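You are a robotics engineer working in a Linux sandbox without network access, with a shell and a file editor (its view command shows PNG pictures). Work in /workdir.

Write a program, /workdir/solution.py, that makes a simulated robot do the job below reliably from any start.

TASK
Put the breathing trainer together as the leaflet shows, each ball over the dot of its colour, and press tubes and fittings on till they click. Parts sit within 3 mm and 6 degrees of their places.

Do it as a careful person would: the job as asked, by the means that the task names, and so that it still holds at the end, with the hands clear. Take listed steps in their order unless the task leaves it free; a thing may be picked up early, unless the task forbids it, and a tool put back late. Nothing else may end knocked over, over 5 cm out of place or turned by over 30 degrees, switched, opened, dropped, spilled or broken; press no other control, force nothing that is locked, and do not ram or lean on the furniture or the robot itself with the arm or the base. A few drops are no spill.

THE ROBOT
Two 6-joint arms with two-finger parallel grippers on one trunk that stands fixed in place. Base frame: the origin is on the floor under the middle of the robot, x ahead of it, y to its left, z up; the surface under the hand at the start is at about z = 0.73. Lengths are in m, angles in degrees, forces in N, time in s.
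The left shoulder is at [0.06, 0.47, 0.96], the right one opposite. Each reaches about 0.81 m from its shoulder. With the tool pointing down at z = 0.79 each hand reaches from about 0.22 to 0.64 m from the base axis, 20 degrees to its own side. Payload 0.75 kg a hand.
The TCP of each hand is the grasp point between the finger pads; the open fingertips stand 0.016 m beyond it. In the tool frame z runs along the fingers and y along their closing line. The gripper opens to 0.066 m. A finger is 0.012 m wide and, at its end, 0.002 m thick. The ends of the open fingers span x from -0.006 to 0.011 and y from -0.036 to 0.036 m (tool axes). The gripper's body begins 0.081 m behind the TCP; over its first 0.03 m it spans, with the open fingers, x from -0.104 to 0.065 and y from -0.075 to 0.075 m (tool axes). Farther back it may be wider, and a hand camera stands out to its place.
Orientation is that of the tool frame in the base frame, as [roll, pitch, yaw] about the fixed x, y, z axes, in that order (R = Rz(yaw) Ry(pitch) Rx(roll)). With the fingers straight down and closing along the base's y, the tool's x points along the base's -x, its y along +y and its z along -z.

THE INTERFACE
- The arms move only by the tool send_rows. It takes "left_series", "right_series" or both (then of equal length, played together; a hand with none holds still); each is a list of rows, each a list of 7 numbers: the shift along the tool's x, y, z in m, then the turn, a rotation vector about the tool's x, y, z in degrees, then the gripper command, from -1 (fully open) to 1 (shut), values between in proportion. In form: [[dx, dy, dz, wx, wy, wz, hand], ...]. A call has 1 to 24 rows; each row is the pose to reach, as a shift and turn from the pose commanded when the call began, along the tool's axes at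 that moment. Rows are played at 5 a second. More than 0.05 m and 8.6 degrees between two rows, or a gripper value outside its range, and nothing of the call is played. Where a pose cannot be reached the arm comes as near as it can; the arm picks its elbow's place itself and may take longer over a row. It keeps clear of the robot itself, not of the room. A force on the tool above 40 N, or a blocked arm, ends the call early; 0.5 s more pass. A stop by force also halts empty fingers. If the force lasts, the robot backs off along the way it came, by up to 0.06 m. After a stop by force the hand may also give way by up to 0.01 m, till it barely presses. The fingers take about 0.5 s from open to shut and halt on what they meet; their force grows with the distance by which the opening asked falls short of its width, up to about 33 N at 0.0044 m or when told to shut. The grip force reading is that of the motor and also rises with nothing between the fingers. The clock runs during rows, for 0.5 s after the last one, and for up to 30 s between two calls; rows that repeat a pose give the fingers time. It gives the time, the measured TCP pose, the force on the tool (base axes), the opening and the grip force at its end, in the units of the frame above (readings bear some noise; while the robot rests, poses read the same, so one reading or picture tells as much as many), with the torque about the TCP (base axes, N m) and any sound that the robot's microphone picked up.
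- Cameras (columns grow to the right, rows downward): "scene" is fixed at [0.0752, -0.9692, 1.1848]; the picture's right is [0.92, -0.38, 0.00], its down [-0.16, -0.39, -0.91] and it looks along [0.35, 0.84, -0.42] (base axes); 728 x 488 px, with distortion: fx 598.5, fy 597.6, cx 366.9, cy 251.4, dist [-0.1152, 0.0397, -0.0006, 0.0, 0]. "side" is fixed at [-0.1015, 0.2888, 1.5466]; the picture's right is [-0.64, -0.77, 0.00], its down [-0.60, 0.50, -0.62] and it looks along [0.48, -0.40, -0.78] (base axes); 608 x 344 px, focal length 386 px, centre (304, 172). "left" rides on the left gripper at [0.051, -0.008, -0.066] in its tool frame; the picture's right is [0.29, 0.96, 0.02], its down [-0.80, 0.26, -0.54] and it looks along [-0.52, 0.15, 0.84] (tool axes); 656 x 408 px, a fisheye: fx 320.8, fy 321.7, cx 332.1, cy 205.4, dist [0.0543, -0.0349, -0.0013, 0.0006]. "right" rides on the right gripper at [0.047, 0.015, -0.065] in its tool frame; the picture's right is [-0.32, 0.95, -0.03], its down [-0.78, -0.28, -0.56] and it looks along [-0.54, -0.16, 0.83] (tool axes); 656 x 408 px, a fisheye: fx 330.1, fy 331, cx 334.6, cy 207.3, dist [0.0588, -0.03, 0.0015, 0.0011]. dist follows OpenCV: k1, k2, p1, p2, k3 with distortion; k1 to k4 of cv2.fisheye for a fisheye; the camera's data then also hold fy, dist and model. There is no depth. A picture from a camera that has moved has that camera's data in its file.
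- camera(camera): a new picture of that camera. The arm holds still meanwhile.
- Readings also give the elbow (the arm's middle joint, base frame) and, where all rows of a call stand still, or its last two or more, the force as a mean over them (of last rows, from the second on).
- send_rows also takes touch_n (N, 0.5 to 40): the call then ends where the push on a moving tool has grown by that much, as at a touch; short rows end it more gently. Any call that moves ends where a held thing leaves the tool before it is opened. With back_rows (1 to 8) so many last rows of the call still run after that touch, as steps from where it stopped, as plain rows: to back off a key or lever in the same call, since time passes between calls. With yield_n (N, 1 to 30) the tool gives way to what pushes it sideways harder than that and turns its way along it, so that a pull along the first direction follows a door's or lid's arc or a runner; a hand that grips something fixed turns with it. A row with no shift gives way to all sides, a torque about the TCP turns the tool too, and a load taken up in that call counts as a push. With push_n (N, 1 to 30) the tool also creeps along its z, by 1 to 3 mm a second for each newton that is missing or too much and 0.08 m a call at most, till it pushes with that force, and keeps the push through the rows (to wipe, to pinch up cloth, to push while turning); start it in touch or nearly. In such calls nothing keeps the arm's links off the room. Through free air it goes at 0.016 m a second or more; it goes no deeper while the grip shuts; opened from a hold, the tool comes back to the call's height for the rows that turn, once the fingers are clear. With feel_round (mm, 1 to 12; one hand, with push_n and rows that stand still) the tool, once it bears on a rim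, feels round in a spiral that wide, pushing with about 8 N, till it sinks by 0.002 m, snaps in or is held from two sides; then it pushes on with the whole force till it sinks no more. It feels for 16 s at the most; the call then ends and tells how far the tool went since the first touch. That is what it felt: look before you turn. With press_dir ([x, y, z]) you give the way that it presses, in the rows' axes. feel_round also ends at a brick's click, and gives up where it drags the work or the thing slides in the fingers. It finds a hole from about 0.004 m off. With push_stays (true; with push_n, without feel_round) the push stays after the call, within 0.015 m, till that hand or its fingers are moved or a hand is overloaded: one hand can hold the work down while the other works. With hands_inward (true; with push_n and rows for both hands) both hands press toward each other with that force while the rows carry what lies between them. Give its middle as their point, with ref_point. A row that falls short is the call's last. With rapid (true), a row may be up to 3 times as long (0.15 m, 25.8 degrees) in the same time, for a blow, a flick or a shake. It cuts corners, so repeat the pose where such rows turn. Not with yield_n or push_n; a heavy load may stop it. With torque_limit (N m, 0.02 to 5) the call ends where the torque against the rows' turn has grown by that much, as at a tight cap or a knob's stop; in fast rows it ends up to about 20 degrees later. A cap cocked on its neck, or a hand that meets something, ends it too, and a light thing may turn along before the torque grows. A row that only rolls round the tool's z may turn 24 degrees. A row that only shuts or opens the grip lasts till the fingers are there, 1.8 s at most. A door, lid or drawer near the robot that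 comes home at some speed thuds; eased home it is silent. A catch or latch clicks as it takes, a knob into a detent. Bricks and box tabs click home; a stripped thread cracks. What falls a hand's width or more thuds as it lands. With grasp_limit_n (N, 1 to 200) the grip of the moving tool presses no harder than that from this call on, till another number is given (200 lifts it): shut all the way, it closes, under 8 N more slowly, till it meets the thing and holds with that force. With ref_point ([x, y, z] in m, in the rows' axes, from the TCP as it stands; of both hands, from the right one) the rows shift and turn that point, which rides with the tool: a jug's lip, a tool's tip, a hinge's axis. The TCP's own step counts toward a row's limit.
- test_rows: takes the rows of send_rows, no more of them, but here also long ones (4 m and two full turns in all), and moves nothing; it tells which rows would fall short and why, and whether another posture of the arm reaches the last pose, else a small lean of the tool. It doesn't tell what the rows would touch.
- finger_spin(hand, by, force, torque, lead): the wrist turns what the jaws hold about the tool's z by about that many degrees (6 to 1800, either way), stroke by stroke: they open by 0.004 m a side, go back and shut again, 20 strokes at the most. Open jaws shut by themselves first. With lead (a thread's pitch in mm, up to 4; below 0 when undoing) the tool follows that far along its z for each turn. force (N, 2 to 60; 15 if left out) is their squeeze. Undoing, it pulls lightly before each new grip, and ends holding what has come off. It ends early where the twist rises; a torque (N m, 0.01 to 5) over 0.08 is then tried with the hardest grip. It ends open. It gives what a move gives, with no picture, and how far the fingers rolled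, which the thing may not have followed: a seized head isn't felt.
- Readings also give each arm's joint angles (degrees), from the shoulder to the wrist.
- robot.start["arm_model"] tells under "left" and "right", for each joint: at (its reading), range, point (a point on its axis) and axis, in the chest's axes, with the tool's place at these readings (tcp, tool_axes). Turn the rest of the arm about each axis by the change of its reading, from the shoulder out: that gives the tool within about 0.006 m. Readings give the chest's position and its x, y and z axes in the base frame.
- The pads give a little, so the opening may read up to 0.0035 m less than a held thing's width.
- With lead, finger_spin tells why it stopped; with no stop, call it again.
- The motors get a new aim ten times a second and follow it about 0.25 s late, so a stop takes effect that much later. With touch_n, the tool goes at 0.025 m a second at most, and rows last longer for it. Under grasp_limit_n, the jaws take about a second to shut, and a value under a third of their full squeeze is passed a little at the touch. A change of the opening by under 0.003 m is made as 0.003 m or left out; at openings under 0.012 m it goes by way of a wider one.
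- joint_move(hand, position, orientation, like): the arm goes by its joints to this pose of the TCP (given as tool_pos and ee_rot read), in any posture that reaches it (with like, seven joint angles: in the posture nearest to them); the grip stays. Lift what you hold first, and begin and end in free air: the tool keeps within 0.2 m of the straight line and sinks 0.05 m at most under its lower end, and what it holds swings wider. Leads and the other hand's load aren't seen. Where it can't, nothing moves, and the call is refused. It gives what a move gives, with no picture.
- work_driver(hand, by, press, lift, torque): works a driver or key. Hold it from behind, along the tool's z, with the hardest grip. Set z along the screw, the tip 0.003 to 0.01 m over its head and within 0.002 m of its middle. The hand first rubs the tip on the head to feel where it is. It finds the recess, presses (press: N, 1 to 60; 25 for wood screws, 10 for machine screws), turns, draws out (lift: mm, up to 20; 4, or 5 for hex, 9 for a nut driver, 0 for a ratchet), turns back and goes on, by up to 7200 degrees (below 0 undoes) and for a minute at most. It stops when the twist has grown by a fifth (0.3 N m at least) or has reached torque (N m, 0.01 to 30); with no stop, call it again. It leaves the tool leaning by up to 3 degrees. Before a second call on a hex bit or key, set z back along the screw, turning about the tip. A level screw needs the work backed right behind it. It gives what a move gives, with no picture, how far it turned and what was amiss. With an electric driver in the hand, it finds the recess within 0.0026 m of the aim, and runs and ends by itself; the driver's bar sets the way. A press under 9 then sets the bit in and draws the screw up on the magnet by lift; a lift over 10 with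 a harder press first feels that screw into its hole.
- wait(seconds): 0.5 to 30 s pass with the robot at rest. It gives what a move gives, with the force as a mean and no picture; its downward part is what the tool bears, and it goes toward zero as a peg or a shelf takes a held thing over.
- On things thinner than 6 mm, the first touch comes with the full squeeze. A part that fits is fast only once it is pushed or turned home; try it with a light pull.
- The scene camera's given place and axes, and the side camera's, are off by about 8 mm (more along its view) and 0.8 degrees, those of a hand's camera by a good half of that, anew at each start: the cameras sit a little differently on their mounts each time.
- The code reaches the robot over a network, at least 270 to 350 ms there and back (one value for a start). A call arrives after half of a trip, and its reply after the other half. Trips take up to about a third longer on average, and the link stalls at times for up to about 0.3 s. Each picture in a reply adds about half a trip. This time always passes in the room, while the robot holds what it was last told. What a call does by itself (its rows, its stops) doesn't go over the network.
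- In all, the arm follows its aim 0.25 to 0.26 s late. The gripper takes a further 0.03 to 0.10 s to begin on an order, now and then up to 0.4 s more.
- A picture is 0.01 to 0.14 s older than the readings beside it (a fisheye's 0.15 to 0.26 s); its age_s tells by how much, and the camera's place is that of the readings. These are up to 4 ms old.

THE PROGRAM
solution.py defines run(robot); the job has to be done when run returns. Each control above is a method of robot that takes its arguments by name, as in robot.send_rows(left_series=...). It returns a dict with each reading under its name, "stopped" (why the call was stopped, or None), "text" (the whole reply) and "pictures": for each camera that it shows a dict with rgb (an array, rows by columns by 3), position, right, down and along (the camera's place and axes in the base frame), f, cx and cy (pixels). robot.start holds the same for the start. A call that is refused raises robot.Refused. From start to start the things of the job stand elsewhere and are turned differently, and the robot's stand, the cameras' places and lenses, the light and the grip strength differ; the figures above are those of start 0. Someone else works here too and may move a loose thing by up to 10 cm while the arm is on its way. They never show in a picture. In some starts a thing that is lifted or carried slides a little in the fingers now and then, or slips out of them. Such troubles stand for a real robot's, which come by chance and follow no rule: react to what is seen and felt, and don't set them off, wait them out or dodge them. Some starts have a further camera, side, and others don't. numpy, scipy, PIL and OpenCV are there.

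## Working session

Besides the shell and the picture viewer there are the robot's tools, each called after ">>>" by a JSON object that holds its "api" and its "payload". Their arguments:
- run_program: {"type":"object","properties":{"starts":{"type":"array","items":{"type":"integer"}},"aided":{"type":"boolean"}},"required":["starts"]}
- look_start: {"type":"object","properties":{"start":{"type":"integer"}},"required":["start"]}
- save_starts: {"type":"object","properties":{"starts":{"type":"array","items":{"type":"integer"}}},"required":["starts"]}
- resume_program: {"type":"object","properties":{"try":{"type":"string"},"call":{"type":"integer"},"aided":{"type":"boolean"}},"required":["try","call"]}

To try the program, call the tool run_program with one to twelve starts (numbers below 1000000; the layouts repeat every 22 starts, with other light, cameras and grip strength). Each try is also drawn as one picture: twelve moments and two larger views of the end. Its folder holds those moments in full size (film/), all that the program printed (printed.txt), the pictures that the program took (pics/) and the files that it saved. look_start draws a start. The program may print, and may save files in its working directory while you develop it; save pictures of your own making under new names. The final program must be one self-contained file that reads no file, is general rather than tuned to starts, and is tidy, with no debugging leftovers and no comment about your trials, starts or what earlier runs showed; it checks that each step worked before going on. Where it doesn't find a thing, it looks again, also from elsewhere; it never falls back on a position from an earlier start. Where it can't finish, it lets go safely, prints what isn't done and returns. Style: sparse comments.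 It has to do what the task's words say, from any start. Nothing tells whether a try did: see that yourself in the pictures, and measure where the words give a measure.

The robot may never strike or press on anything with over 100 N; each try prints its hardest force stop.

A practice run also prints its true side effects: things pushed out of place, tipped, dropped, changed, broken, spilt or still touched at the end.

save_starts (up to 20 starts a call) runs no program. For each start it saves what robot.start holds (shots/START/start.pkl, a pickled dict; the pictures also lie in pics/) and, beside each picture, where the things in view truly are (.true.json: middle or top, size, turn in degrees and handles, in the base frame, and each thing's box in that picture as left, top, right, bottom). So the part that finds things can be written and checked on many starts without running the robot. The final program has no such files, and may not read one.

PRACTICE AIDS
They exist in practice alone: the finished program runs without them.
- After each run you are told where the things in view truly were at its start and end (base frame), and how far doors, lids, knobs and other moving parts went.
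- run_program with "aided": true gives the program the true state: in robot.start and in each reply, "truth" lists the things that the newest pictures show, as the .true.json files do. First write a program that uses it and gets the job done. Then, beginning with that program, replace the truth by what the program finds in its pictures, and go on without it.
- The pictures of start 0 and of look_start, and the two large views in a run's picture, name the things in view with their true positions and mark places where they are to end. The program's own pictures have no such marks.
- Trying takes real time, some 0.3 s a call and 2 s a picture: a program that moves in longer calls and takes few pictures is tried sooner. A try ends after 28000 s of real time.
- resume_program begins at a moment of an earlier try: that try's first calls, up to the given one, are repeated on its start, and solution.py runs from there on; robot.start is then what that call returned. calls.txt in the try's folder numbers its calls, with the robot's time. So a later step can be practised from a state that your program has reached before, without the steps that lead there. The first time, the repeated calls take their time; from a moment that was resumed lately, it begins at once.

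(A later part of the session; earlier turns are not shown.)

```bash
cd /workdir; wc -l src/*.py; cat mk.sh; ls dev runs 2>/dev/null | head -100
```

```text
   84 src/a_geom.py
   57 src/b_kin.py
  215 src/c_arm.py
   44 src/c_parts.py
  176 src/c_shape.py
   89 src/d_view.py
  146 src/e_fit.py
  110 src/f_calib.py
  165 src/g_find.py
  138 src/h_plan.py
   83 src/i_bench.py
  217 src/j_scout.py
  225 src/k_carry.py
  211 src/l_job.py
 1960 total
#!/bin/bash
cd /workdir; (cd src; cat $(cat order.txt)) > solution.py; for f in "$@"; do cat dev/$f.py >> solution.py; done; python -c "import ast;ast.parse(open('/workdir/solution.py').read())"
dev:
b1.py
b2.py
base_m.pkl
core.py
dry.py
e1.pkl
e1.py
e2.py
e3.py
f1.py
fake.py
fing.pkl
g1.py
h.py
k1.py
k2.py
k3.py
k4.py
kin0.py
lay.py
log.py
m1.py
m2.py
m3.py
m4.py
mf.py
p1.py
pk.py
rep.py
rs.py
sh.py
sj.py
snd.py
state.py
sv.py
t1.py
t10.py
t11.py
t12.py
t13.py
t14.py
t15.py
t16.py
t17.py
t18.py
t2.py
t3.py
t4.py
t5.py
t6.py
t7.py
t8.py
t9.py
tr.py
v0.py
x0.py
x1.py
x2.py
x3.py
x4.py
x5.py
x6.py
x7.py
xs.py

runs:
003_start0
004_start0
005_start0
006_start0
007_start3
007_start8
008_start8
009_start110
009_start111
009_start112
009_start113
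009_start114
009_start115
009_start116
009_start117
009_start118
009_start119
009_start120
010_start118
010_start124
010_start129
011_start118
012_start115
012_start118
012_start129
013_start115
014_start115
015_start115
016_start115
017_start115
018_start220
018_start221
018_start222
```

```bash
cd /workdir/src; cat a_geom.py b_kin.py c_arm.py
```

```text
"""Assembles the three-ball breathing trainer with two arms and their hand cameras."""
import contextlib
import copy
import itertools
from collections import namedtuple

import cv2
import numpy as np
from numpy.linalg import inv, norm
from scipy.linalg import block_diag
from scipy.ndimage import maximum_filter
from scipy.optimize import least_squares
from scipy.spatial import ConvexHull
from scipy.spatial.transform import Rotation

MM = 0.001
DEG = np.pi / 180
EX, EY, EZ = np.eye(3)


class Trouble(Exception):
    """A step failed in a way that a fresh attempt may cure."""


# ---------------------------------------------------------------- geometry

def unit(v):
    return v / (norm(v, axis=-1, keepdims=True) + 1e-12)


def wrap(a):
    return (a + np.pi) % (2 * np.pi) - np.pi


def frame(R, p=0.0):
    T = np.zeros(np.shape(R)[:-2] + (4, 4))
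    T[..., :3, :3], T[..., :3, 3], T[..., 3, 3] = R, p, 1
    return T


def shift(*p):
    p = np.array(p[0] if len(p) == 1 else p, float)
    return frame(np.broadcast_to(np.eye(3), p.shape[:-1] + (3, 3)), p)


def turn(axis, angle):
    i, j = (axis + 1) % 3, (axis + 2) % 3
    T = shift(np.zeros(np.shape(angle) + (3,)))
    T[..., i, i] = T[..., j, j] = np.cos(angle)
    T[..., j, i], T[..., i, j] = np.sin(angle), -np.sin(angle)
    return T


def from_twist(x):
    return frame(cv2.Rodrigues(np.array(x[3:6], float))[0], x[:3])


def to_twist(T):
    return np.concatenate([T[..., :3, 3], Rotation.from_matrix(T[..., :3, :3]).as_rotvec()], -1)


def apply(T, P):
    return P @ np.swapaxes(T[..., :3, :3], -1, -2) + (T[..., None, :3, 3] if T.ndim > 2 else T[:3, 3])


def along(p, z, x=None):
    """Frame at p whose z axis is z and whose x axis is as near to x as can be."""
    z = unit(np.array(z, float))
    x = np.eye(3)[np.abs(z).argmin()] if x is None else x
    y = unit(np.cross(z, x))
    return frame(np.stack([np.cross(y, z), y, z], -1), p)


def raised(T, height):
    return shift(0, 0, height) @ T


def yaw_of(T):
    return np.arctan2(T[..., 1, 0], T[..., 0, 0])


def angle_between(a, b):
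    return np.arccos(np.clip((unit(a) * unit(b)).sum(-1), -1, 1))


# ---------------------------------------------------------------- kinematics

UPPER, FORE, HAND = np.array([0.0596, 0, 0.30]), 0.30, 0.20
JOINT_LOW = np.array([-175, -104, 2, -175, -105, -175]) * DEG
JOINT_HIGH = np.array([175, 70, 178, 175, 126, 175]) * DEG


def chain(q):
    """Elbow, wrist and tool frames about the shoulder."""
    q = np.moveaxis(q, -1, 0)
    elbow = turn(2, q[0]) @ turn(1, q[1]) @ shift(UPPER) @ turn(1, q[2])
    wrist = elbow @ shift(0, 0, FORE) @ turn(2, q[3])
    return elbow, wrist, wrist @ turn(1, q[4]) @ turn(2, q[5]) @ shift(0, 0, HAND)


def postures(T):
    """Both wrist postures for tool frames about the shoulder; NaN where out of reach."""
    w = T[..., :3, 3] - HAND * T[..., :3, 2]
    r, a, lean = np.hypot(w[..., 0], w[..., 1]), norm(UPPER), np.arctan2(UPPER[0], UPPER[2])
    c = (r ** 2 + w[..., 2] ** 2 - a * a - FORE ** 2) / (2 * a * FORE)
    bend = np.arccos(np.where(np.abs(c) < 1, c, np.nan))
    q0 = np.arctan2(w[..., 1], w[..., 0])
    q1 = np.arctan2(r, w[..., 2]) - np.arctan2(FORE * np.sin(bend), a + FORE * np.cos(bend)) - lean
    q2 = bend + lean
    R = turn(1, -q1 - q2) @ turn(2, -q0) @ T
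    q3, q5 = np.arctan2(R[..., 1, 2], R[..., 0, 2]), np.arctan2(R[..., 2, 1], -R[..., 2, 0])
    q4 = np.arccos(np.clip(R[..., 2, 2], -1, 1))
    return np.stack([np.stack([q0, q1, q2, q3, q4, q5], -1),
                     np.stack([q0, q1, q2, wrap(q3 + np.pi), -q4, wrap(q5 + np.pi)], -1)], -2)


def nearest_posture(T, like):
    Q = postures(T)
    Q = like + wrap(Q - like)
    return Q[np.argmin(np.abs(Q - like).sum(-1))]


def jacobian(q, point=0 * EZ):
    """Shift of a point given in the tool's frame, and the tool's turn, for a turn of each joint."""
    elbow, wrist, tool = chain(q)
    axes = np.array([EZ, elbow[:3, 1], elbow[:3, 1], wrist[:3, 2], wrist[:3, 1], tool[:3, 2]])
    origins = np.array([0 * EZ, 0 * EZ, elbow[:3, 3], *[wrist[:3, 3]] * 3])
    return np.c_[np.cross(axes, apply(tool, point) - origins), axes].T


def gravity_load(q):
    """Rough gravity torque on each joint, N m."""
    elbow, wrist, tool = chain(q)
    e, w, side = elbow[..., :3, 3], wrist[..., :3, 3], elbow[..., :3, 1]
    hand = 8.8 * 0.08 * tool[..., :3, 2]
    fore = hand + (8.8 + 7.4 * 0.6) * (w - e)
    upper = fore + (8.8 + 7.4 + 7.8 * 0.7) * e
    pairs = (upper, side), (fore, side), (hand, wrist[..., :3, 2]), (hand, wrist[..., :3, 1])
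    loads = [(np.cross(m, -EZ) * axis).sum(-1) for m, axis in pairs]
    return np.stack([0 * loads[0], *loads, 0 * loads[0]], -1)


# ---------------------------------------------------------------- one arm

# For each joint, in degrees: sag per N m, play, play per N m, bias, and the error of the reckoned command.
FRICTION = np.array([[0, 0.14, 0.11, 0.8, 0.8, 0], [0.12, 0.3, 0.1, 0.15, 0.2, 0.15], [0, 0.06, 0.06, 0.3, 0.4, 0],
                     [0] * 6, [0] * 6]).T * DEG
FRICTION_SPREAD = np.array([[0, 0.015, 0.03, 0.3, 0.3, 0], [0.05, 0.1, 0.08, 0.08, 0.08, 0.08], [0, 0.015, 0.02, 0.2, 0.2, 0],
                            [0.08] * 6, [0] * 6]).T * DEG
JITTER = np.array([0.55 * MM] * 3 + [0.15 * DEG] * 3)
FINGERTIP = np.array([3.7, 0, 17.3]) * MM
WIDEST = 0.066


class Arm:
    """Poses are those of the point between the fingertips, corrected by the calibration."""

    def __init__(self, robot, side):
        self.robot, self.side = robot, side
        start, model = robot.start, robot.start["arm_model"][side]
        up = np.sign(model["axis"][0][2])
        self.mirror = np.array([up, 1, 1, up, 1, up])
        self.shoulder = shift(np.add(model["point"][1], start["chest position"]))
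        self.rest = np.array([0.2 * np.sign(self.shoulder[1, 3]), -0.2, 1.7, 0, 1.5, 0])
        self.calibrate(np.zeros(24))
        self.heading, self.friction, self.doubt = np.ones(6), FRICTION.copy(), np.eye(5) * FRICTION_SPREAD[:, None] ** 2
        self.jaw, self.held, self.clicks = -1.0, None, 0
        self.note(start)
        self.command = self.q.copy()
        self.eye = inv(self.shoulder @ chain(self.q)[2] @ shift(FINGERTIP)) @ camera_frame(start["pictures"][side])

    def calibrate(self, x):
        self.offset, self.flex = x[:6], x[6:12]
        self.root, self.tip = self.shoulder @ from_twist(x[12:18]), shift(FINGERTIP) @ from_twist(x[18:24])

    def pose(self, q=None):
        q = self.q if q is None else q
        return self.root @ chain(q + self.offset + self.flex * gravity_load(q))[2] @ self.tip

    def postures(self, T):
        q = postures(inv(self.root) @ T @ inv(self.tip)) - self.offset
        return q - self.flex * gravity_load(q)

    def solve(self, T, like=None):
        like = self.q if like is None else like
        Q = like + wrap(self.postures(T) - like)
        return Q[np.argmin(np.abs(Q - like).sum(-1))]

    def outward(self, point, ahead, across):
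        """A level vector given along and across the reach to a point."""
        out = unit((point - self.shoulder[:3, 3]) * [1, 1, 0])
        return ahead * out + across * np.cross(EZ, out)

    def note(self, reply):
        get = lambda key: np.array(reply[self.side + "_" + key], float)
        read = frame(Rotation.from_euler("xyz", get("ee_rot"), degrees=True).as_matrix(), get("tool_pos"))
        joints = np.delete(get("joint angles"), 2) * DEG * self.mirror
        q = nearest_posture(inv(self.shoulder) @ read, joints)
        self.q = q if np.abs(q - joints).max() < 2 * DEG else joints
        self.gap, self.force = float(get("finger_gap")), get("ft_force")
        self.stopped = reply["stopped"]
        self.clicks += any(word in str(reply.get("heard")) for word in ("snap", "click"))

    def check_grip(self):
        if self.held and self.gap < 7 * MM:
            self.held = None
            raise Trouble("the part slipped out of the fingers")

    @staticmethod
    def terms(q, heading):
        load = gravity_load(q)
        return np.c_[load, -heading, -heading * np.abs(load), np.ones((6, 2))]

    def lag(self, q, heading):
        """How far the joints come to rest from their command."""
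        return (self.terms(q, heading) * self.friction).sum(1)

    def learn(self, moved):
        """Kalman update of the friction of the joints that moved."""
        terms = self.terms(self.q, self.heading)
        gain = np.einsum("jab,jb->ja", self.doubt, terms) * moved[:, None]
        variance = (gain * terms).sum(1) + np.square(inv(jacobian(self.q)) * JITTER).sum(1) + (0.08 * DEG) ** 2
        limit = 3 * np.sqrt(variance)
        miss = np.clip(self.q - self.command - self.lag(self.q, self.heading), -limit, limit)
        self.friction += gain * (miss / variance)[:, None]
        self.doubt -= gain[:, None] * gain[:, :, None] / variance[:, None, None]

    def reckon(self, command, doubt):
        self.friction[:, 4] = self.doubt[:, 4] = self.doubt[:, :, 4] = 0
        self.doubt[:, 4, 4] = doubt ** 2
        self.command = self.q - self.lag(self.q, self.heading) if command is None else command

    def swing(self, q):
        moved = np.abs(q - self.q) > 0.5 * DEG
        heading = np.where(moved, np.sign(q - self.q), self.heading)
        command = q - self.lag(q, heading) + self.friction[:, 4]
        T = self.shoulder @ chain(command)[2]
        self.note(self.robot.joint_move(
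            hand=self.side, position=T[:3, 3].tolist(), like=np.insert(command * self.mirror / DEG, 2, 0).tolist(),
            orientation=Rotation.from_matrix(T[:3, :3]).as_euler("xyz", degrees=True).tolist()))
        self.heading = heading
        self.reckon(command, 0.08 * DEG)
        if not self.stopped:
            self.learn(moved)
        self.check_grip()

    def play(self, commands, **options):
        """Sends joint commands as rows; true if they all ran."""
        for first in range(0, len(commands), 24):
            part = np.array(commands[first:first + 24])
            rows = to_twist(inv(chain(self.command)[2]) @ chain(part)[2])
            rows = np.column_stack([rows[:, :3], rows[:, 3:] / DEG, np.full(len(rows), self.jaw)])
            self.note(self.robot.send_rows(**{self.side + "_series": rows.tolist()}, **options))
            self.command = part[-1]
            if self.stopped:
                self.reckon(None, 0.4 * DEG)
                break
        self.check_grip()
        return not self.stopped

    def glide(self, T, speed=0.08, free=True, **options):
        """Straight move with the joints' play taken up beforehand; true unless it was stopped."""
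        A = self.pose()
        d = to_twist(inv(A) @ T)
        n = int(np.ceil(max(norm(d[:3]) / (0.2 * speed), norm(d[3:]) / (5 * DEG), 1)))
        u = np.arange(1, n + 1) / n
        path = [self.q]
        for k in u + 0.7 * u * (1 - u):
            path.append(self.solve(A @ from_twist(d * k), path[-1]))
        path = np.array(path)
        if not np.isfinite(path).all():
            raise Trouble("out of reach")
        moved = np.abs(path - self.q).max(0) > 0.03 * DEG
        commands = []
        for a, b in zip(path, path[1:]):
            heading = np.where(moved & (np.abs(b - a) > 0.02 * DEG / n), np.sign(b - a), self.heading)
            if not commands and (heading != self.heading).any():
                commands.append(np.where(heading != self.heading, a - self.lag(a, 0.7 * heading), self.command))
            commands.append(np.where(moved, b - self.lag(b, heading), self.command))
            self.heading = heading
        done = self.play(commands + commands[-1:], **options)
        if done and free:
            self.learn(np.abs(self.q - path[0]) > 0.15 * DEG)
        return done

    def lower(self, T, tolerance):
        """Comes down to a pose, never back up, until it is near enough sideways."""
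        for spare in (1.5, 0.5, -0.5):
            if not self.glide(shift(0, 0, spare * MM) @ T):
                raise Trouble("a move was stopped")
            if norm((self.pose() - T)[:2, 3]) < tolerance:
                break

    def rise(self, height):
        """Straight up, as far as the arm can."""
        for h in np.linspace(height, 0, 4, endpoint=False):
            if np.isfinite(self.solve(raised(self.pose(), h + 5 * MM))).all():
                return self.glide(raised(self.pose(), h), speed=0.05)

    def open(self, gap):
        jaw = float(np.clip(1 - 2 * gap / WIDEST, -1, 1))
        if jaw != self.jaw:
            self.jaw = jaw
            self.play([self.command] * 3)

    def release(self, slack):
        self.held = None
        self.open(self.gap + slack)

    def bearing(self, q, point, force):
        """The command that keeps a posture while the hand bears down on a point, given in its frame."""
        lever = jacobian(q, apply(self.tip, point))[2]
        self.heading = np.eye(6)[1]
        return q - self.lag(q, self.heading) - self.friction[:, 0] * force * lever

    def sway(self, T, point, radius, force):
        """Moves a point round in small circles, mostly from the wrist, while it bears down lightly."""
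        q = self.solve(T)
        play = self.lag(q, np.zeros(6)) - self.lag(q, np.ones(6))
        ease = np.array([1, 0.02, 0.3, 2, 2, 2])
        J = jacobian(q, apply(self.tip, point)) * np.outer([1, 1, 0.5, 0.04, 0.04, 0.04], ease)
        turns = ease[:, None] * np.linalg.solve(J.T @ J + 0.003 * np.eye(6), J.T)[:, :2]
        turns *= (radius + np.clip(play / (norm(turns, axis=1) + 1e-9), 0, radius))[:, None]
        t = np.arange(1, 24) * np.pi / 4
        circles = np.interp(t, [0, 2 * np.pi, 4 * np.pi, t[-2]], [0.3, 1, 1, 0]) * [np.cos(t), np.sin(t)]
        self.play(self.bearing(q, point, force) + (turns @ circles).T)

    def sink(self, T, point, radii=(2 * MM, 3.5 * MM)):
        """Lets a held part down to a pose in small steps, swaying it where it catches; gives how far above it ends."""
        radii = list(radii)
        for _ in range(12):
            aim = max((self.pose() - T)[2, 3] - 6.5 * MM, -1.5 * MM)
            self.glide(raised(T, aim), speed=0.015, free=False)
            height = (self.pose() - T)[2, 3]
            if height < 3.5 * MM and aim < 0:
                break
            if height > aim + 3.5 * MM:
                if not radii:
                    break
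                self.sway(raised(T, height), point, radii.pop(0), 1.2)
        return height

    def press(self, point):
        """Bears down harder and harder until it clicks, then eases off; true if it clicked."""
        def ramp(command):
            return self.play([self.command + (command - self.command) * u for u in (0.33, 0.66, 1, 1, 1)])

        start, clicks, gone = self.pose(), self.clicks, np.zeros(3)
        for force in (9, 16, 22, 26, 30, 33, 36):
            ran = ramp(self.bearing(self.solve(raised(start, min(gone[2] + MM, 0))), point, force))
            gone = (self.pose() - start)[:3, 3]
            mark_('force', F=force, force=self.force, off=gone, clicks=self.clicks - clicks)
            if not ran or self.clicks > clicks or norm(self.force) > 32 or norm(gone) > 8 * MM:
                break
        ramp(self.bearing(self.q, point, 0))
        return self.clicks > clicks
```

```bash
cd /workdir/src; cat order.txt; cat c_shape.py c_parts.py d_view.py e_fit.py
```

```text
a_geom.py b_kin.py c_arm.py c_shape.py c_parts.py d_view.py e_fit.py f_calib.py g_find.py h_plan.py i_bench.py j_scout.py k_carry.py l_job.py

# ---------------------------------------------------------------- shapes

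# Weights on log RGB that grow from outside an edge to inside it; zero stands for any contrast.
ANY = np.zeros(3)
BRIGHT = np.array([1, 1, 1]) / 0.45
BLUE = np.array([-0.7, -0.3, 1]) / 0.25
LABEL = np.array([1, 0, 0]) / 0.4
DOT = np.array([0, 0, -1]) / 0.4
TEAL = np.array([-1, 0.4, 0.6]) / 0.35
TINT = np.array([-0.2, -0.8, 1]) / 0.05
FLANK = np.array([0.1, -1, 0.5]) / 0.055
COLOURS = {"red": np.array([1, -0.7, -0.3]) / 0.6, "yellow": np.array([0.4, 0.6, -1]) / 0.5,
           "green": np.array([-0.3, 1, -0.7]) / 0.25}


def ring(hx, hy, corner):
    """Points round an ellipse (no corner given) or a rounded rectangle, and their tangents."""
    if corner is None:
        t = np.linspace(0, 2 * np.pi, int(np.clip(2 * max(hx, hy), 12, 32)), endpoint=False)
        P, D = np.c_[hx * np.cos(t), hy * np.sin(t)], np.c_[-hx * np.sin(t), hy * np.cos(t)]
    else:
        P, D = [], []
        for k, (a, b) in enumerate([(hx, hy), (hy, hx)] * 2):
            y = np.linspace(corner - b, b - corner, int((b - corner) / 2.5) + 3)[1:-1]
            t = np.linspace(0, np.pi / 2, 6)[1:-1] if corner else np.zeros(0)
            R = turn(2, k * np.pi / 2)[:2, :2].T
            P.append(np.r_[np.c_[a + 0 * y, y], np.c_[np.cos(t), np.sin(t)] * corner + [a - corner, b - corner]] @ R)
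            D.append(np.r_[np.c_[0 * y, 1 + 0 * y], np.c_[-np.sin(t), np.cos(t)]] @ R)
        P, D = np.concatenate(P), np.concatenate(D)
    return np.c_[P, 0 * P[:, 0]], unit(np.c_[D, 0 * D[:, 0]])


class Piece:
    """An upright prism or frustum, in mm. `rims` says whether its lower and upper rims show."""

    def __init__(self, z0, z1, hx, hy=None, corner=None, at=(0, 0), top=None, rims=(True, True)):
        hy = hx if hy is None else hy
        self.z, self.at, self.rims, self.corner = (z0, z1), np.array(at, float), rims, corner
        self.half = np.array([(hx, hy), top or (hx, hy)], float)
        rim, self.tangent = ring(hx, hy, corner)
        self.low = rim + [*at, z0]
        self.high = rim * [*(self.half[1] / self.half[0]), 0] + [*at, z1]
        self.normal = unit(np.cross(self.tangent, self.high - self.low))

    def distance(self, P):
        z0, z1 = self.z
        half = self.half[0]
        if (half != self.half[1]).any():
            half = half + np.clip((P[..., 2:] - z0) / (z1 - z0), 0, 1) * (self.half[1] - half)
        r = half.min(-1) if self.corner is None else self.corner
        dx, dy = np.abs(P[..., 0] - self.at[0]) - half[..., 0] + r, np.abs(P[..., 1] - self.at[1]) - half[..., 1] + r
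        side = np.hypot(np.maximum(dx, 0), np.maximum(dy, 0)) + np.minimum(np.maximum(dx, dy), 0) - r
        end = np.maximum(z0 - P[..., 2], P[..., 2] - z1)
        return np.hypot(np.maximum(side, 0), np.maximum(end, 0)) + np.minimum(np.maximum(side, end), 0)

    def flanks(self, eye):
        """The lines along which the side turns away from the eye."""
        f = (self.normal * (eye - self.low)).sum(1)
        n = int((self.z[1] - self.z[0]) / 3)
        for i in np.nonzero((f * np.roll(f, -1) < 0) & (n > 1))[0]:
            j = (i + 1) % len(f)
            a, b, out = [V[i] + (V[j] - V[i]) * f[i] / (f[i] - f[j]) for V in (self.low, self.high, self.normal)]
            yield a + (b - a) * (np.arange(n)[:, None] + 0.5) / n, unit(b - a), out


class Shape:
    """Pieces and flat marks. `edges` gives what a camera sees: points, outward normals and contrasts."""
    STEPS = np.r_[1.5, 3.5, np.arange(6, 125, 6)]
    scale = 0.965

    def __init__(self, pieces, contrast=ANY, marks=(), bands=(), inner=ANY, scale=None):
        if scale:
            self.scale = scale
        self.pieces, self.contrast, self.marks, self.bands, self.inner = pieces, contrast, marks, bands, inner
        self.corners = np.concatenate([V for p in pieces for V in (p.low, p.high)])
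        self.height = self.corners[:, 2].max()

    def size(self, mm):
        return np.asarray(mm) * self.scale * MM

    def middle(self, T):
        return apply(T, self.size(EZ * self.height / 2))

    def distance(self, P):
        return self.size(np.min([p.distance(P / self.size(1)) for p in self.pieces], 0))

    def blocked(self, P, way):
        steps = self.STEPS[self.STEPS < np.ptp(self.corners, axis=0).max()]
        return (self.distance(self.size(P[:, None] + way[:, None] * steps[:, None])) < -0.1 * MM).any(1)

    def lines(self, eye):
        for p in self.pieces:
            front = (p.normal * (eye - p.low)).sum(1) > 0
            for shown, rim, sign, z in zip(p.rims, (p.low, p.high), (-1, 1), p.z):
                cap = sign * (eye[2] - z) > 0
                if shown and cap:
                    yield rim[~front], p.tangent[~front], p.normal[~front] * [1, 1, 0], self.contrast
                    if self.inner is not None:
                        yield rim[front], p.tangent[front], p.normal[front] * [1, 1, 0], self.inner
                elif shown:
                    yield rim[front], p.tangent[front], sign * (p.high - p.low)[front], self.contrast
            for line in p.flanks(eye):
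                yield *line, self.contrast
        for mark, contrast in self.marks:
            if (eye[2] - mark.z[0]) * (mark.z[1] - mark.z[0]) > 0:
                yield mark.low, mark.tangent, mark.normal, contrast
        for band, contrast in self.bands:
            front = (band.normal * unit(eye - band.low)).sum(1) > 0.2
            for rim, sign in ((band.low, -1), (band.high, 1)):
                yield rim[front], band.tangent[front], sign * EZ, contrast

    def raw_edges(self, eye):
        lines = [np.broadcast_arrays(*line) for line in self.lines(eye)]
        P, tangent, out, contrast = (np.concatenate(part) for part in zip(*lines))
        back = unit(eye - P)
        m = unit(np.cross(tangent, back))
        return P, m * np.sign((m * out).sum(1, keepdims=True)), contrast, back

    def edges(self, eye):
        P, m, contrast, back = self.raw_edges(eye / self.size(1))
        seen = ~self.blocked(P + 0.3 * m, back)
        inner = self.blocked(P + m, -back) & (contrast == self.contrast).all(1)
        if self.inner is None:
            seen &= ~inner
        else:
            contrast[inner] = self.inner
        return self.size(P[seen]), m[seen], contrast[seen]


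class Ball(Shape):
    def edges(self, eye):
        r = self.size(self.height / 2)
        d = norm(eye - r * EZ)
        t = np.linspace(0, 2 * np.pi, 32, endpoint=False)
        m = np.c_[np.cos(t), np.sin(t), 0 * t] * np.sqrt(1 - (r / d) ** 2) + EZ * r / d
        m = m @ along(0, eye - r * EZ)[:3, :3].T
        return r * (EZ + m), m, np.tile(self.contrast, (len(m), 1))


class Tube(Shape):
    """Clear, dark at its flanks, with a band round each end that shows all the way round."""

    def lines(self, eye):
        for line in self.pieces[0].flanks(eye):
            yield *line, self.contrast
        for band, contrast in self.bands:
            yield band.low, band.tangent, -EZ, contrast
            yield band.high, band.tangent, EZ, contrast

    def edges(self, eye):
        P, m, contrast, _ = self.raw_edges(eye / self.size(1))
        return self.size(P), m, contrast


class Assembly(Shape):
    """Upright parts at their places on the first one; the `loose` shapes among them only hide the others."""

    def __init__(self, parts, loose):
        super().__init__(parts[0][0].pieces)
        self.parts, self.loose = [(shape, T[:3, 3]) for shape, T in parts], loose

    def lines(self, eye):
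        for shape, at in (part for part in self.parts if part[0] not in self.loose):
            P, m, contrast = (a[::3 if isinstance(shape, Tube) else 1] for a in shape.edges(eye - at))
            rays = (at + P)[:, None] + unit(eye - at - P)[:, None] * np.arange(1, 150, 5)[:, None] * MM
            seen = np.ones(len(P), bool)
            for other, place in self.parts:
                if place is not at and not isinstance(other, Tube):
                    box = place + other.size(other.corners)
                    near = ((rays > box.min(0)) & (rays < box.max(0))).all(-1)
                    seen[np.nonzero(near)[0][other.distance(rays[near] - place) < 0.3 * MM]] = False
            yield (at + P)[seen], m[seen], contrast[seen]

    def edges(self, eye):
        return [np.concatenate(part) for part in zip(*self.lines(eye))]


PLATE, POST_AT, SPIGOT_AT = 16, (-68.6, 20), (-60.5, -28.4)
COLLARS = [(20.1 + 46.4 * k, 20) for k in (-1, 0, 1)]
DOTS = [(x, -17.3) for x, _ in COLLARS]
LOW, HIGH, NEITHER = (True, False), (False, True), (False, False)


def mark(z, hx, contrast, facing=1, **shape):
    return Piece(z, z + facing * 0.1, hx, **shape), contrast * facing


BASE = Shape([Piece(0, PLATE, 90, 48.8, corner=14), Piece(PLATE, 116.7, 11, at=POST_AT, rims=HIGH),
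              Piece(PLATE, 21.5, 11.5, at=SPIGOT_AT, rims=HIGH), Piece(21.5, 34.8, 7.8, at=SPIGOT_AT, rims=HIGH),
              *[Piece(PLATE, 27.8, 21.1, at=at, rims=HIGH) for at in COLLARS]], BLUE,
             [*[mark(PLATE, 7.85, DOT, at=at) for at in DOTS],
              *[mark(PLATE, 20.35, LABEL, hy=18.35, corner=0, at=(x, -25.4)) for x, _ in DOTS],
              *[mark(27.8, 18.1, -BRIGHT, at=at) for at in COLLARS], mark(116.7, 7, -BRIGHT, at=POST_AT)], inner=None)
SEAT = Shape([Piece(0, 22, 13.5)], ANY, [mark(22, 5.2, -BRIGHT)], inner=BRIGHT)
TUBE = Tube([Piece(0, 100, 17)], FLANK, bands=[(Piece(z, z + 4, 17), ANY) for z in (0, 96)])
TUBE_CORE = Shape([Piece(1, 99, 14.5)], TINT, inner=None)
BALLS = {name: Ball([Piece(0, 24, 12)], contrast) for name, contrast in COLOURS.items()}
HEAD = Shape([Piece(9.8, 24, 87, 20.8, corner=14)], BLUE)
LETTERING = [("BREATHE", -65, -6), ("IN", -2, 10), ("SLOWLY", 14, 65)]
FILTER = Shape([Piece(0, 11.5, 11.5, rims=LOW), Piece(11.5, 15, 19, top=(22, 22), rims=LOW), Piece(15, 23, 22, rims=NEITHER),
                Piece(23, 26.5, 22, top=(19, 19)), Piece(26.5, 36.5, 7.3, rims=LOW), Piece(36.5, 38, 7.3, top=(6, 6), rims=HIGH)],
               bands=[(Piece(16, 21, 21.6), TEAL)])
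NECK = Shape([Piece(0, 13, 11.4, rims=LOW), Piece(13, 59, 11, rims=HIGH), Piece(59, 67, 6, rims=NEITHER),
              Piece(67, 69, 6, top=(4.7, 4.7), rims=HIGH)], TEAL, inner=None)
MOUTHPIECE = Shape([Piece(0, 13.5, 10.6, rims=LOW), Piece(13.5, 31.5, 10.6, top=(14.3, 6.3), rims=NEITHER),
                    Piece(31.5, 46, 14.3, 6.3, top=(14.5, 6.3), rims=HIGH)], ANY, [mark(46, 12.4, -BRIGHT, hy=4.2)])

SHEET = Piece(0, 6, 135, 100, corner=11, rims=HIGH)
BOARDS = [Shape([SHEET, *[Piece(6, z, r, at=(x, y)) for x, r, z in ((91, 14, 14), (-91, 9, 10)) for y in (-67, 0, 67)]],
                np.array([0.6, 0, 0.4]) / 0.3),
          Shape([SHEET, *[Piece(6, 13, 8, at=(-60, y)) for y in (-67, 0, 67)]], np.array([-1, 0, 0.3]) / 0.3)]
LEAFLET = Shape([Piece(-3, 0, 210, 148.5, corner=0, rims=HIGH)], BLUE * 2,
                [mark(0, 62, BLUE, hy=33, corner=10, at=(98, -103))], scale=1.0)

# Where a part is gripped: its axis, the heights along it, how far the fingertips pass it, and its width there.
Hold = namedtuple("Hold", "at heights depth width")
HOLDS = {BASE: Hold(POST_AT, [100], 7, 22), SEAT: Hold((0, 0), [18.5], 3.5, 27), TUBE: Hold((0, 0), [76, 88, 62], 8, 34),
         HEAD: Hold((0, 0), [17], 5, 42), FILTER: Hold((0, 0), [20], 4.5, 44), NECK: Hold((0, 0), [37, 48, 26], 5, 22),
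         MOUTHPIECE: Hold((0, 0), [33, 22, 10], 3.5, 28), **{ball: Hold((0, 0), [12], 4.5, 24) for ball in BALLS.values()}}

# ---------------------------------------------------------------- pictures

# A finger's extent in x and y at some distances behind its tip, in mm.
FINGER = {0: (-5, 5.2, -0.2, 1.5), 50: (-22.8, 15.1, 4.3, 23.1), 51: (-23, 21, 4, 24), 56: (-26, 30, 4, 28),
          72: (-29, 31, 4, 32), 95: (-22, 22, 4, 32)}


def camera_frame(picture):
    axes = np.array([picture["right"], picture["down"], picture["along"]]).T
    return frame(Rotation.from_matrix(axes).as_matrix(), picture["position"])


def sample(image, uv, how=cv2.INTER_LINEAR):
    """Image values at any array of pixel positions; zero outside."""
    flat = uv.reshape(-1, 2).astype(np.float32)
    padded = np.concatenate([flat, np.zeros((-len(flat) % 1024 + 1024, 2), np.float32)]).reshape(-1, 1024, 2)
    out = cv2.remap(image, padded, None, how)
    return out.reshape(-1, *image.shape[2:])[:len(flat)].reshape(*uv.shape[:-1], *image.shape[2:])


def finger_hulls(gap):
    """Point clouds round the tapering end and round the root of each finger."""
    for side, depths in itertools.product((1, -1), ((0, 50), (51, 56, 72, 95))):
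        yield np.array([(x * MM, side * (gap / 2 + y * MM), -d * MM)
                        for d in depths for x in FINGER[d][:2] for y in FINGER[d][2:]])


class View:
    """A hand camera's picture with the arm's state at the time."""

    def __init__(self, picture, arm):
        self.rgb, self.arm, self.q, self.gap = picture["rgb"], arm, arm.q.copy(), arm.gap
        self.f, self.c = np.array([picture["f"], picture["fy"]]), np.array([picture["cx"], picture["cy"]])
        self.k = picture["dist"]
        self.maps = {}
        v, u = np.indices(self.rgb.shape[:2])
        self.lit = (np.hypot(u - self.c[0], v - self.c[1]) < 320).astype(np.uint8)
        self.lit[[0, -1]] = 0
        self.place()

    def place(self):
        self.T, self.clear = self.arm.eye, self.lit
        self.clear = self.cover(*finger_hulls(self.gap)).clear
        self.T = self.arm.pose(self.q) @ self.arm.eye

    def bend(self, t2):
        k = self.k
        return 1 + t2 * (k[0] + t2 * (k[1] + t2 * (k[2] + t2 * k[3])))

    def project(self, P):
        r = np.hypot(P[..., 0], P[..., 1]) + 1e-9
        t = np.minimum(np.arctan2(r, P[..., 2]), 1.5)
        return P[..., :2] * (t * self.bend(t * t) / r)[..., None] * self.f + self.c

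    def pixels(self, P):
        return self.project(apply(inv(self.T), P))

    def shows(self, P):
        return sample(self.clear, self.pixels(P), cv2.INTER_NEAREST) > 0

    def blurred(self, sigma):
        if sigma not in self.maps:
            self.maps[sigma] = cv2.GaussianBlur(self.rgb.astype(np.float32), (0, 0), sigma)
        return self.maps[sigma]

    def cover(self, *clouds, grow=3):
        """A copy of this view in which the hulls of these point clouds count as hidden."""
        other = copy.copy(self)
        mask = np.zeros_like(self.clear)
        for P in clouds:
            P = apply(inv(self.T), P)
            P = unit(P[P[:, 2] > MM])
            if len(P) > 2:
                rim = P[cv2.convexHull(np.float32(P[:, :2] / P[:, 2:]), returnPoints=False)[:, 0]]
                rim = np.linspace(rim, np.roll(rim, -1, 0), 12, axis=1).reshape(-1, 3)
                cv2.fillPoly(mask, [self.project(rim).round().astype(np.int32)], 1)
        other.clear = self.clear * (1 - cv2.dilate(mask, np.ones((2 * grow + 1,) * 2)))
        return other

    def without(self, things):
        return self.cover(*[apply(T, shape.size(np.r_[p.low, p.high])) for shape, T in things for p in shape.pieces])

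    def riding(self):
        """This view in the frame of its hand."""
        other = copy.copy(self)
        other.T = self.arm.eye
        return other


# ---------------------------------------------------------------- fitting shapes to edges

OPPONENTS = np.array([[1.7, 1.7, 1.7], [4.7, -4.7, 0], [2.7, 2.7, -5.4]], np.float32).T


def response(d, contrast):
    """How well a step in log colour suits an edge's contrast, from -1 to 1."""
    if contrast.ndim == 1 and contrast.any():
        return np.tanh(d @ contrast.astype(d.dtype))
    plain = np.sqrt(np.square(d @ OPPONENTS) @ np.ones(3, d.dtype)) - 0.15
    return np.tanh(plain if contrast.ndim == 1 else np.where(contrast.any(-1), (d * contrast).sum(-1), plain))


def outline(view, shape, T):
    """The shape's edges in the camera's frame, with the step that moves each by one pixel."""
    A = inv(view.T) @ T
    P, m, contrast = shape.edges(inv(A)[:3, 3])
    X = apply(A, P)
    return P, X, m @ A[:3, :3].T * norm(X, axis=1, keepdims=True) / view.f[0], contrast


def measure(view, X, step, contrast, reach):
    """Offset in pixels and strength of the best edge near each point, and which points are in sight."""
    s = np.arange(-reach - 2, reach + 2.01, 0.5)
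    uv = view.project(X[:, None] + s[:, None] * step[:, None])
    colour, clear = sample(view.blurred(0.8), uv), sample(view.clear, uv, cv2.INTER_NEAREST)
    slope = norm(colour[:, 2:] - colour[:, :-2], axis=2)[:, 2:-2]
    a, b, c = slope[:, :-2], slope[:, 1:-1], slope[:, 2:]
    s, clear = s[4:-4], clear[:, 4:-4]
    strength = response(np.log((colour[:, :-8] + 8) / (colour[:, 8:] + 8)), contrast[:, None]) * (b >= c) * (b > a) * clear
    i = np.arange(len(X)), (strength * np.exp(-0.5 * (s / reach) ** 2)).argmax(1)
    offset = s[i[1]] + 0.25 * (a - c)[i] / np.minimum((a - 2 * b + c)[i], -1e-6)
    return offset, np.where(strength[i] > 0.2, strength[i], 0), clear[:, len(s) // 2] > 0


def doubt(T, spread):
    """Covariance of a small move about the origin that is made of shifts and turns along the axes of T."""
    R = T[:3, :3]
    modes = np.block([[R, np.cross(T[:3, 3], R.T).T], [0 * R, R]]) * spread
    return modes @ modes.T


class Bundle:
    """Small moves about a pivot that lay shapes on their edges.

    Each term is (view, shape, pose, signs); the signs say how each move shifts that shape against that view.
    """

    def __init__(self, terms, pivot, doubts, reaches, start=0.0):
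        stiffness = inv(block_diag(*doubts))
        self.pivot, self.x = pivot, np.zeros(len(stiffness)) + start
        for reach in reaches:
            rows = [self.rows(*term, reach) for term in terms]
            J, r, w, _ = map(np.concatenate, zip(*rows))
            step = 0 * self.x
            for width in (reach / 2, reach / 3, reach / 4):
                weight = 0.5 * w / (1 + ((r - J @ step) / width) ** 2)
                self.information = J.T @ (weight[:, None] * J)
                step = np.linalg.solve(self.information + stiffness, J.T @ (weight * r) - stiffness @ self.x)
            self.x = self.x + step
        self.tally = np.array([(w @ np.exp(-0.5 * ((r - J @ step) / 0.8) ** 2), seen.sum()) for J, r, w, seen in rows])
        self.support, self.seen = self.tally.sum(0)
        self.score = self.support / (self.seen + 10)

    def move(self, signs):
        return shift(self.pivot) @ from_twist(np.dot(signs, self.x.reshape(-1, 6))) @ shift(-self.pivot)

    def rows(self, view, shape, T, signs, reach):
        T = self.move(signs) @ T
        P, X, step, contrast = outline(view, shape, T)
        offset, strength, seen = measure(view, X, step, contrast, reach)
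        n = step @ view.T[:3, :3].T / ((step ** 2).sum(1, keepdims=True) + 1e-18)
        return np.kron(signs, np.c_[n, np.cross(apply(T, P) - self.pivot, n)]), offset, strength * seen, seen


class Fit(Bundle):
    """One pose refined against edges; `spread` is the prior on shifts and turns along the working frame's axes."""

    def __init__(self, views, shape, T, spread, reaches=(6, 4, 3, 2, 2), prior=None):
        prior = T if prior is None else prior
        pivot = shape.middle(prior)
        start = to_twist(shift(-pivot) @ T @ inv(prior) @ shift(pivot))
        super().__init__([(v, shape, prior, [1]) for v in views], pivot, [doubt(np.eye(4), spread)], reaches, start)
        self.T = self.move([1]) @ prior


def rate(views, shape, T, moves, blur=2.0):
    """Edge response of the shape at each of the poses moves @ T."""
    total, count = 0, 10
    for view in views:
        _, X, step, contrast = outline(view, shape, T)
        keep = slice(None, None, len(X) // 150 + 1)
        A = inv(view.T) @ moves @ view.T
        inside, outside = (view.project(apply(A, X[keep] + k * blur * step[keep])) for k in (-1, 1))
        clear = sample(view.clear, inside, cv2.INTER_NEAREST) * sample(view.clear, outside, cv2.INTER_NEAREST)
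        image = np.log(view.blurred(0.6 * blur) + 8)
        total = total + (response(sample(image, inside) - sample(image, outside), contrast[keep]) * clear).sum(1)
        count = count + clear.sum(1)
    return total / (0.5 * count + 0.5 * np.max(count))


def nudges(pivot, *ranges):
    """All combinations of shifts and turns about a pivot; each range is (limit, step), or None."""
    grids = [np.arange(-r[0], r[0] * 1.001, r[1]) if r else [0.0] for r in ranges]
    x = np.stack(np.meshgrid(*grids), -1).reshape(-1, 6)
    return shift(pivot) @ frame(Rotation.from_rotvec(x[:, 3:]).as_matrix(), x[:, :3]) @ shift(-pivot)


def scan(views, shape, rest, area, yaws, count, level=None, cell=2 * MM):
    """Best places for a shape that lies as `rest` does, from the views laid flat at the height of its edges."""
    P, m, contrast = shape.edges(apply(inv(rest), shape.middle(rest) + [1e-3, 2e-3, 0.4]))
    P, m = apply(rest, P), m @ rest[:3, :3].T
    level = np.median(P[:, 2]) if level is None else level
    keep = np.nonzero(np.abs(P[:, 2] - level) < 14 * MM)[0]
    keep = keep[::len(keep) // 120 + 1]
    P, angle, (kinds, kind) = P[keep], np.arctan2(m[keep, 1], m[keep, 0]), np.unique(contrast[keep], axis=0, return_inverse=True)
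    pad = int(norm(P[:, :2], axis=1).max() / cell) + 2
    xs, ys = (np.arange(low - pad * cell, high + pad * cell, cell) for low, high in area)
    grid = np.stack(np.broadcast_arrays(xs[:, None], ys, level), -1)
    total, weight = np.zeros((len(kinds), 16, len(xs), len(ys)), np.float32), 0
    for view in views:
        uv = view.pixels(grid)
        down = unit(view.T[:3, 3] - grid)[..., 2]
        clear = cv2.erode(sample(view.clear, uv, cv2.INTER_NEAREST), np.ones((3, 3))) * np.clip(3 * down - 1.6, 0, 1)
        if not clear.any():
            continue
        flat = cv2.GaussianBlur(np.log(sample(view.blurred(0.8), uv) + 8), (0, 0), 0.6)
        dx, dy = np.gradient(-2.4 * flat, axis=(0, 1))
        for k in range(8):
            d = dx * float(np.cos(k * np.pi / 8)) + dy * float(np.sin(k * np.pi / 8))
            for i, contrast in enumerate(kinds):
                r = response(d, contrast) * clear.astype(np.float32)
                total[i, k] += r
                total[i, k + 8] += -r if contrast.any() else r
        weight = weight + clear
    total /= weight + 0.3
    nx, ny = len(xs) - 2 * pad, len(ys) - 2 * pad
    score = np.zeros((len(yaws), nx, ny), np.float32)
    for layer, yaw in zip(score, yaws):
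        at = np.round(apply(turn(2, yaw), P)[:, :2] / cell).astype(int) + pad
        for i, k, (x, y) in zip(kind, np.round((angle + yaw) / (np.pi / 8)).astype(int) % 16, at):
            layer += total[i, k, x:x + nx, y:y + ny]
    peak = (score == maximum_filter(score, (5, 9, 9), mode="wrap")) & (score > 0.05 * len(P))
    return [shift(xs[i + pad], ys[j + pad], 0) @ turn(2, yaws[k]) @ rest
            for k, i, j in np.argwhere(peak)[np.argsort(-score[peak])[:count]]]
```

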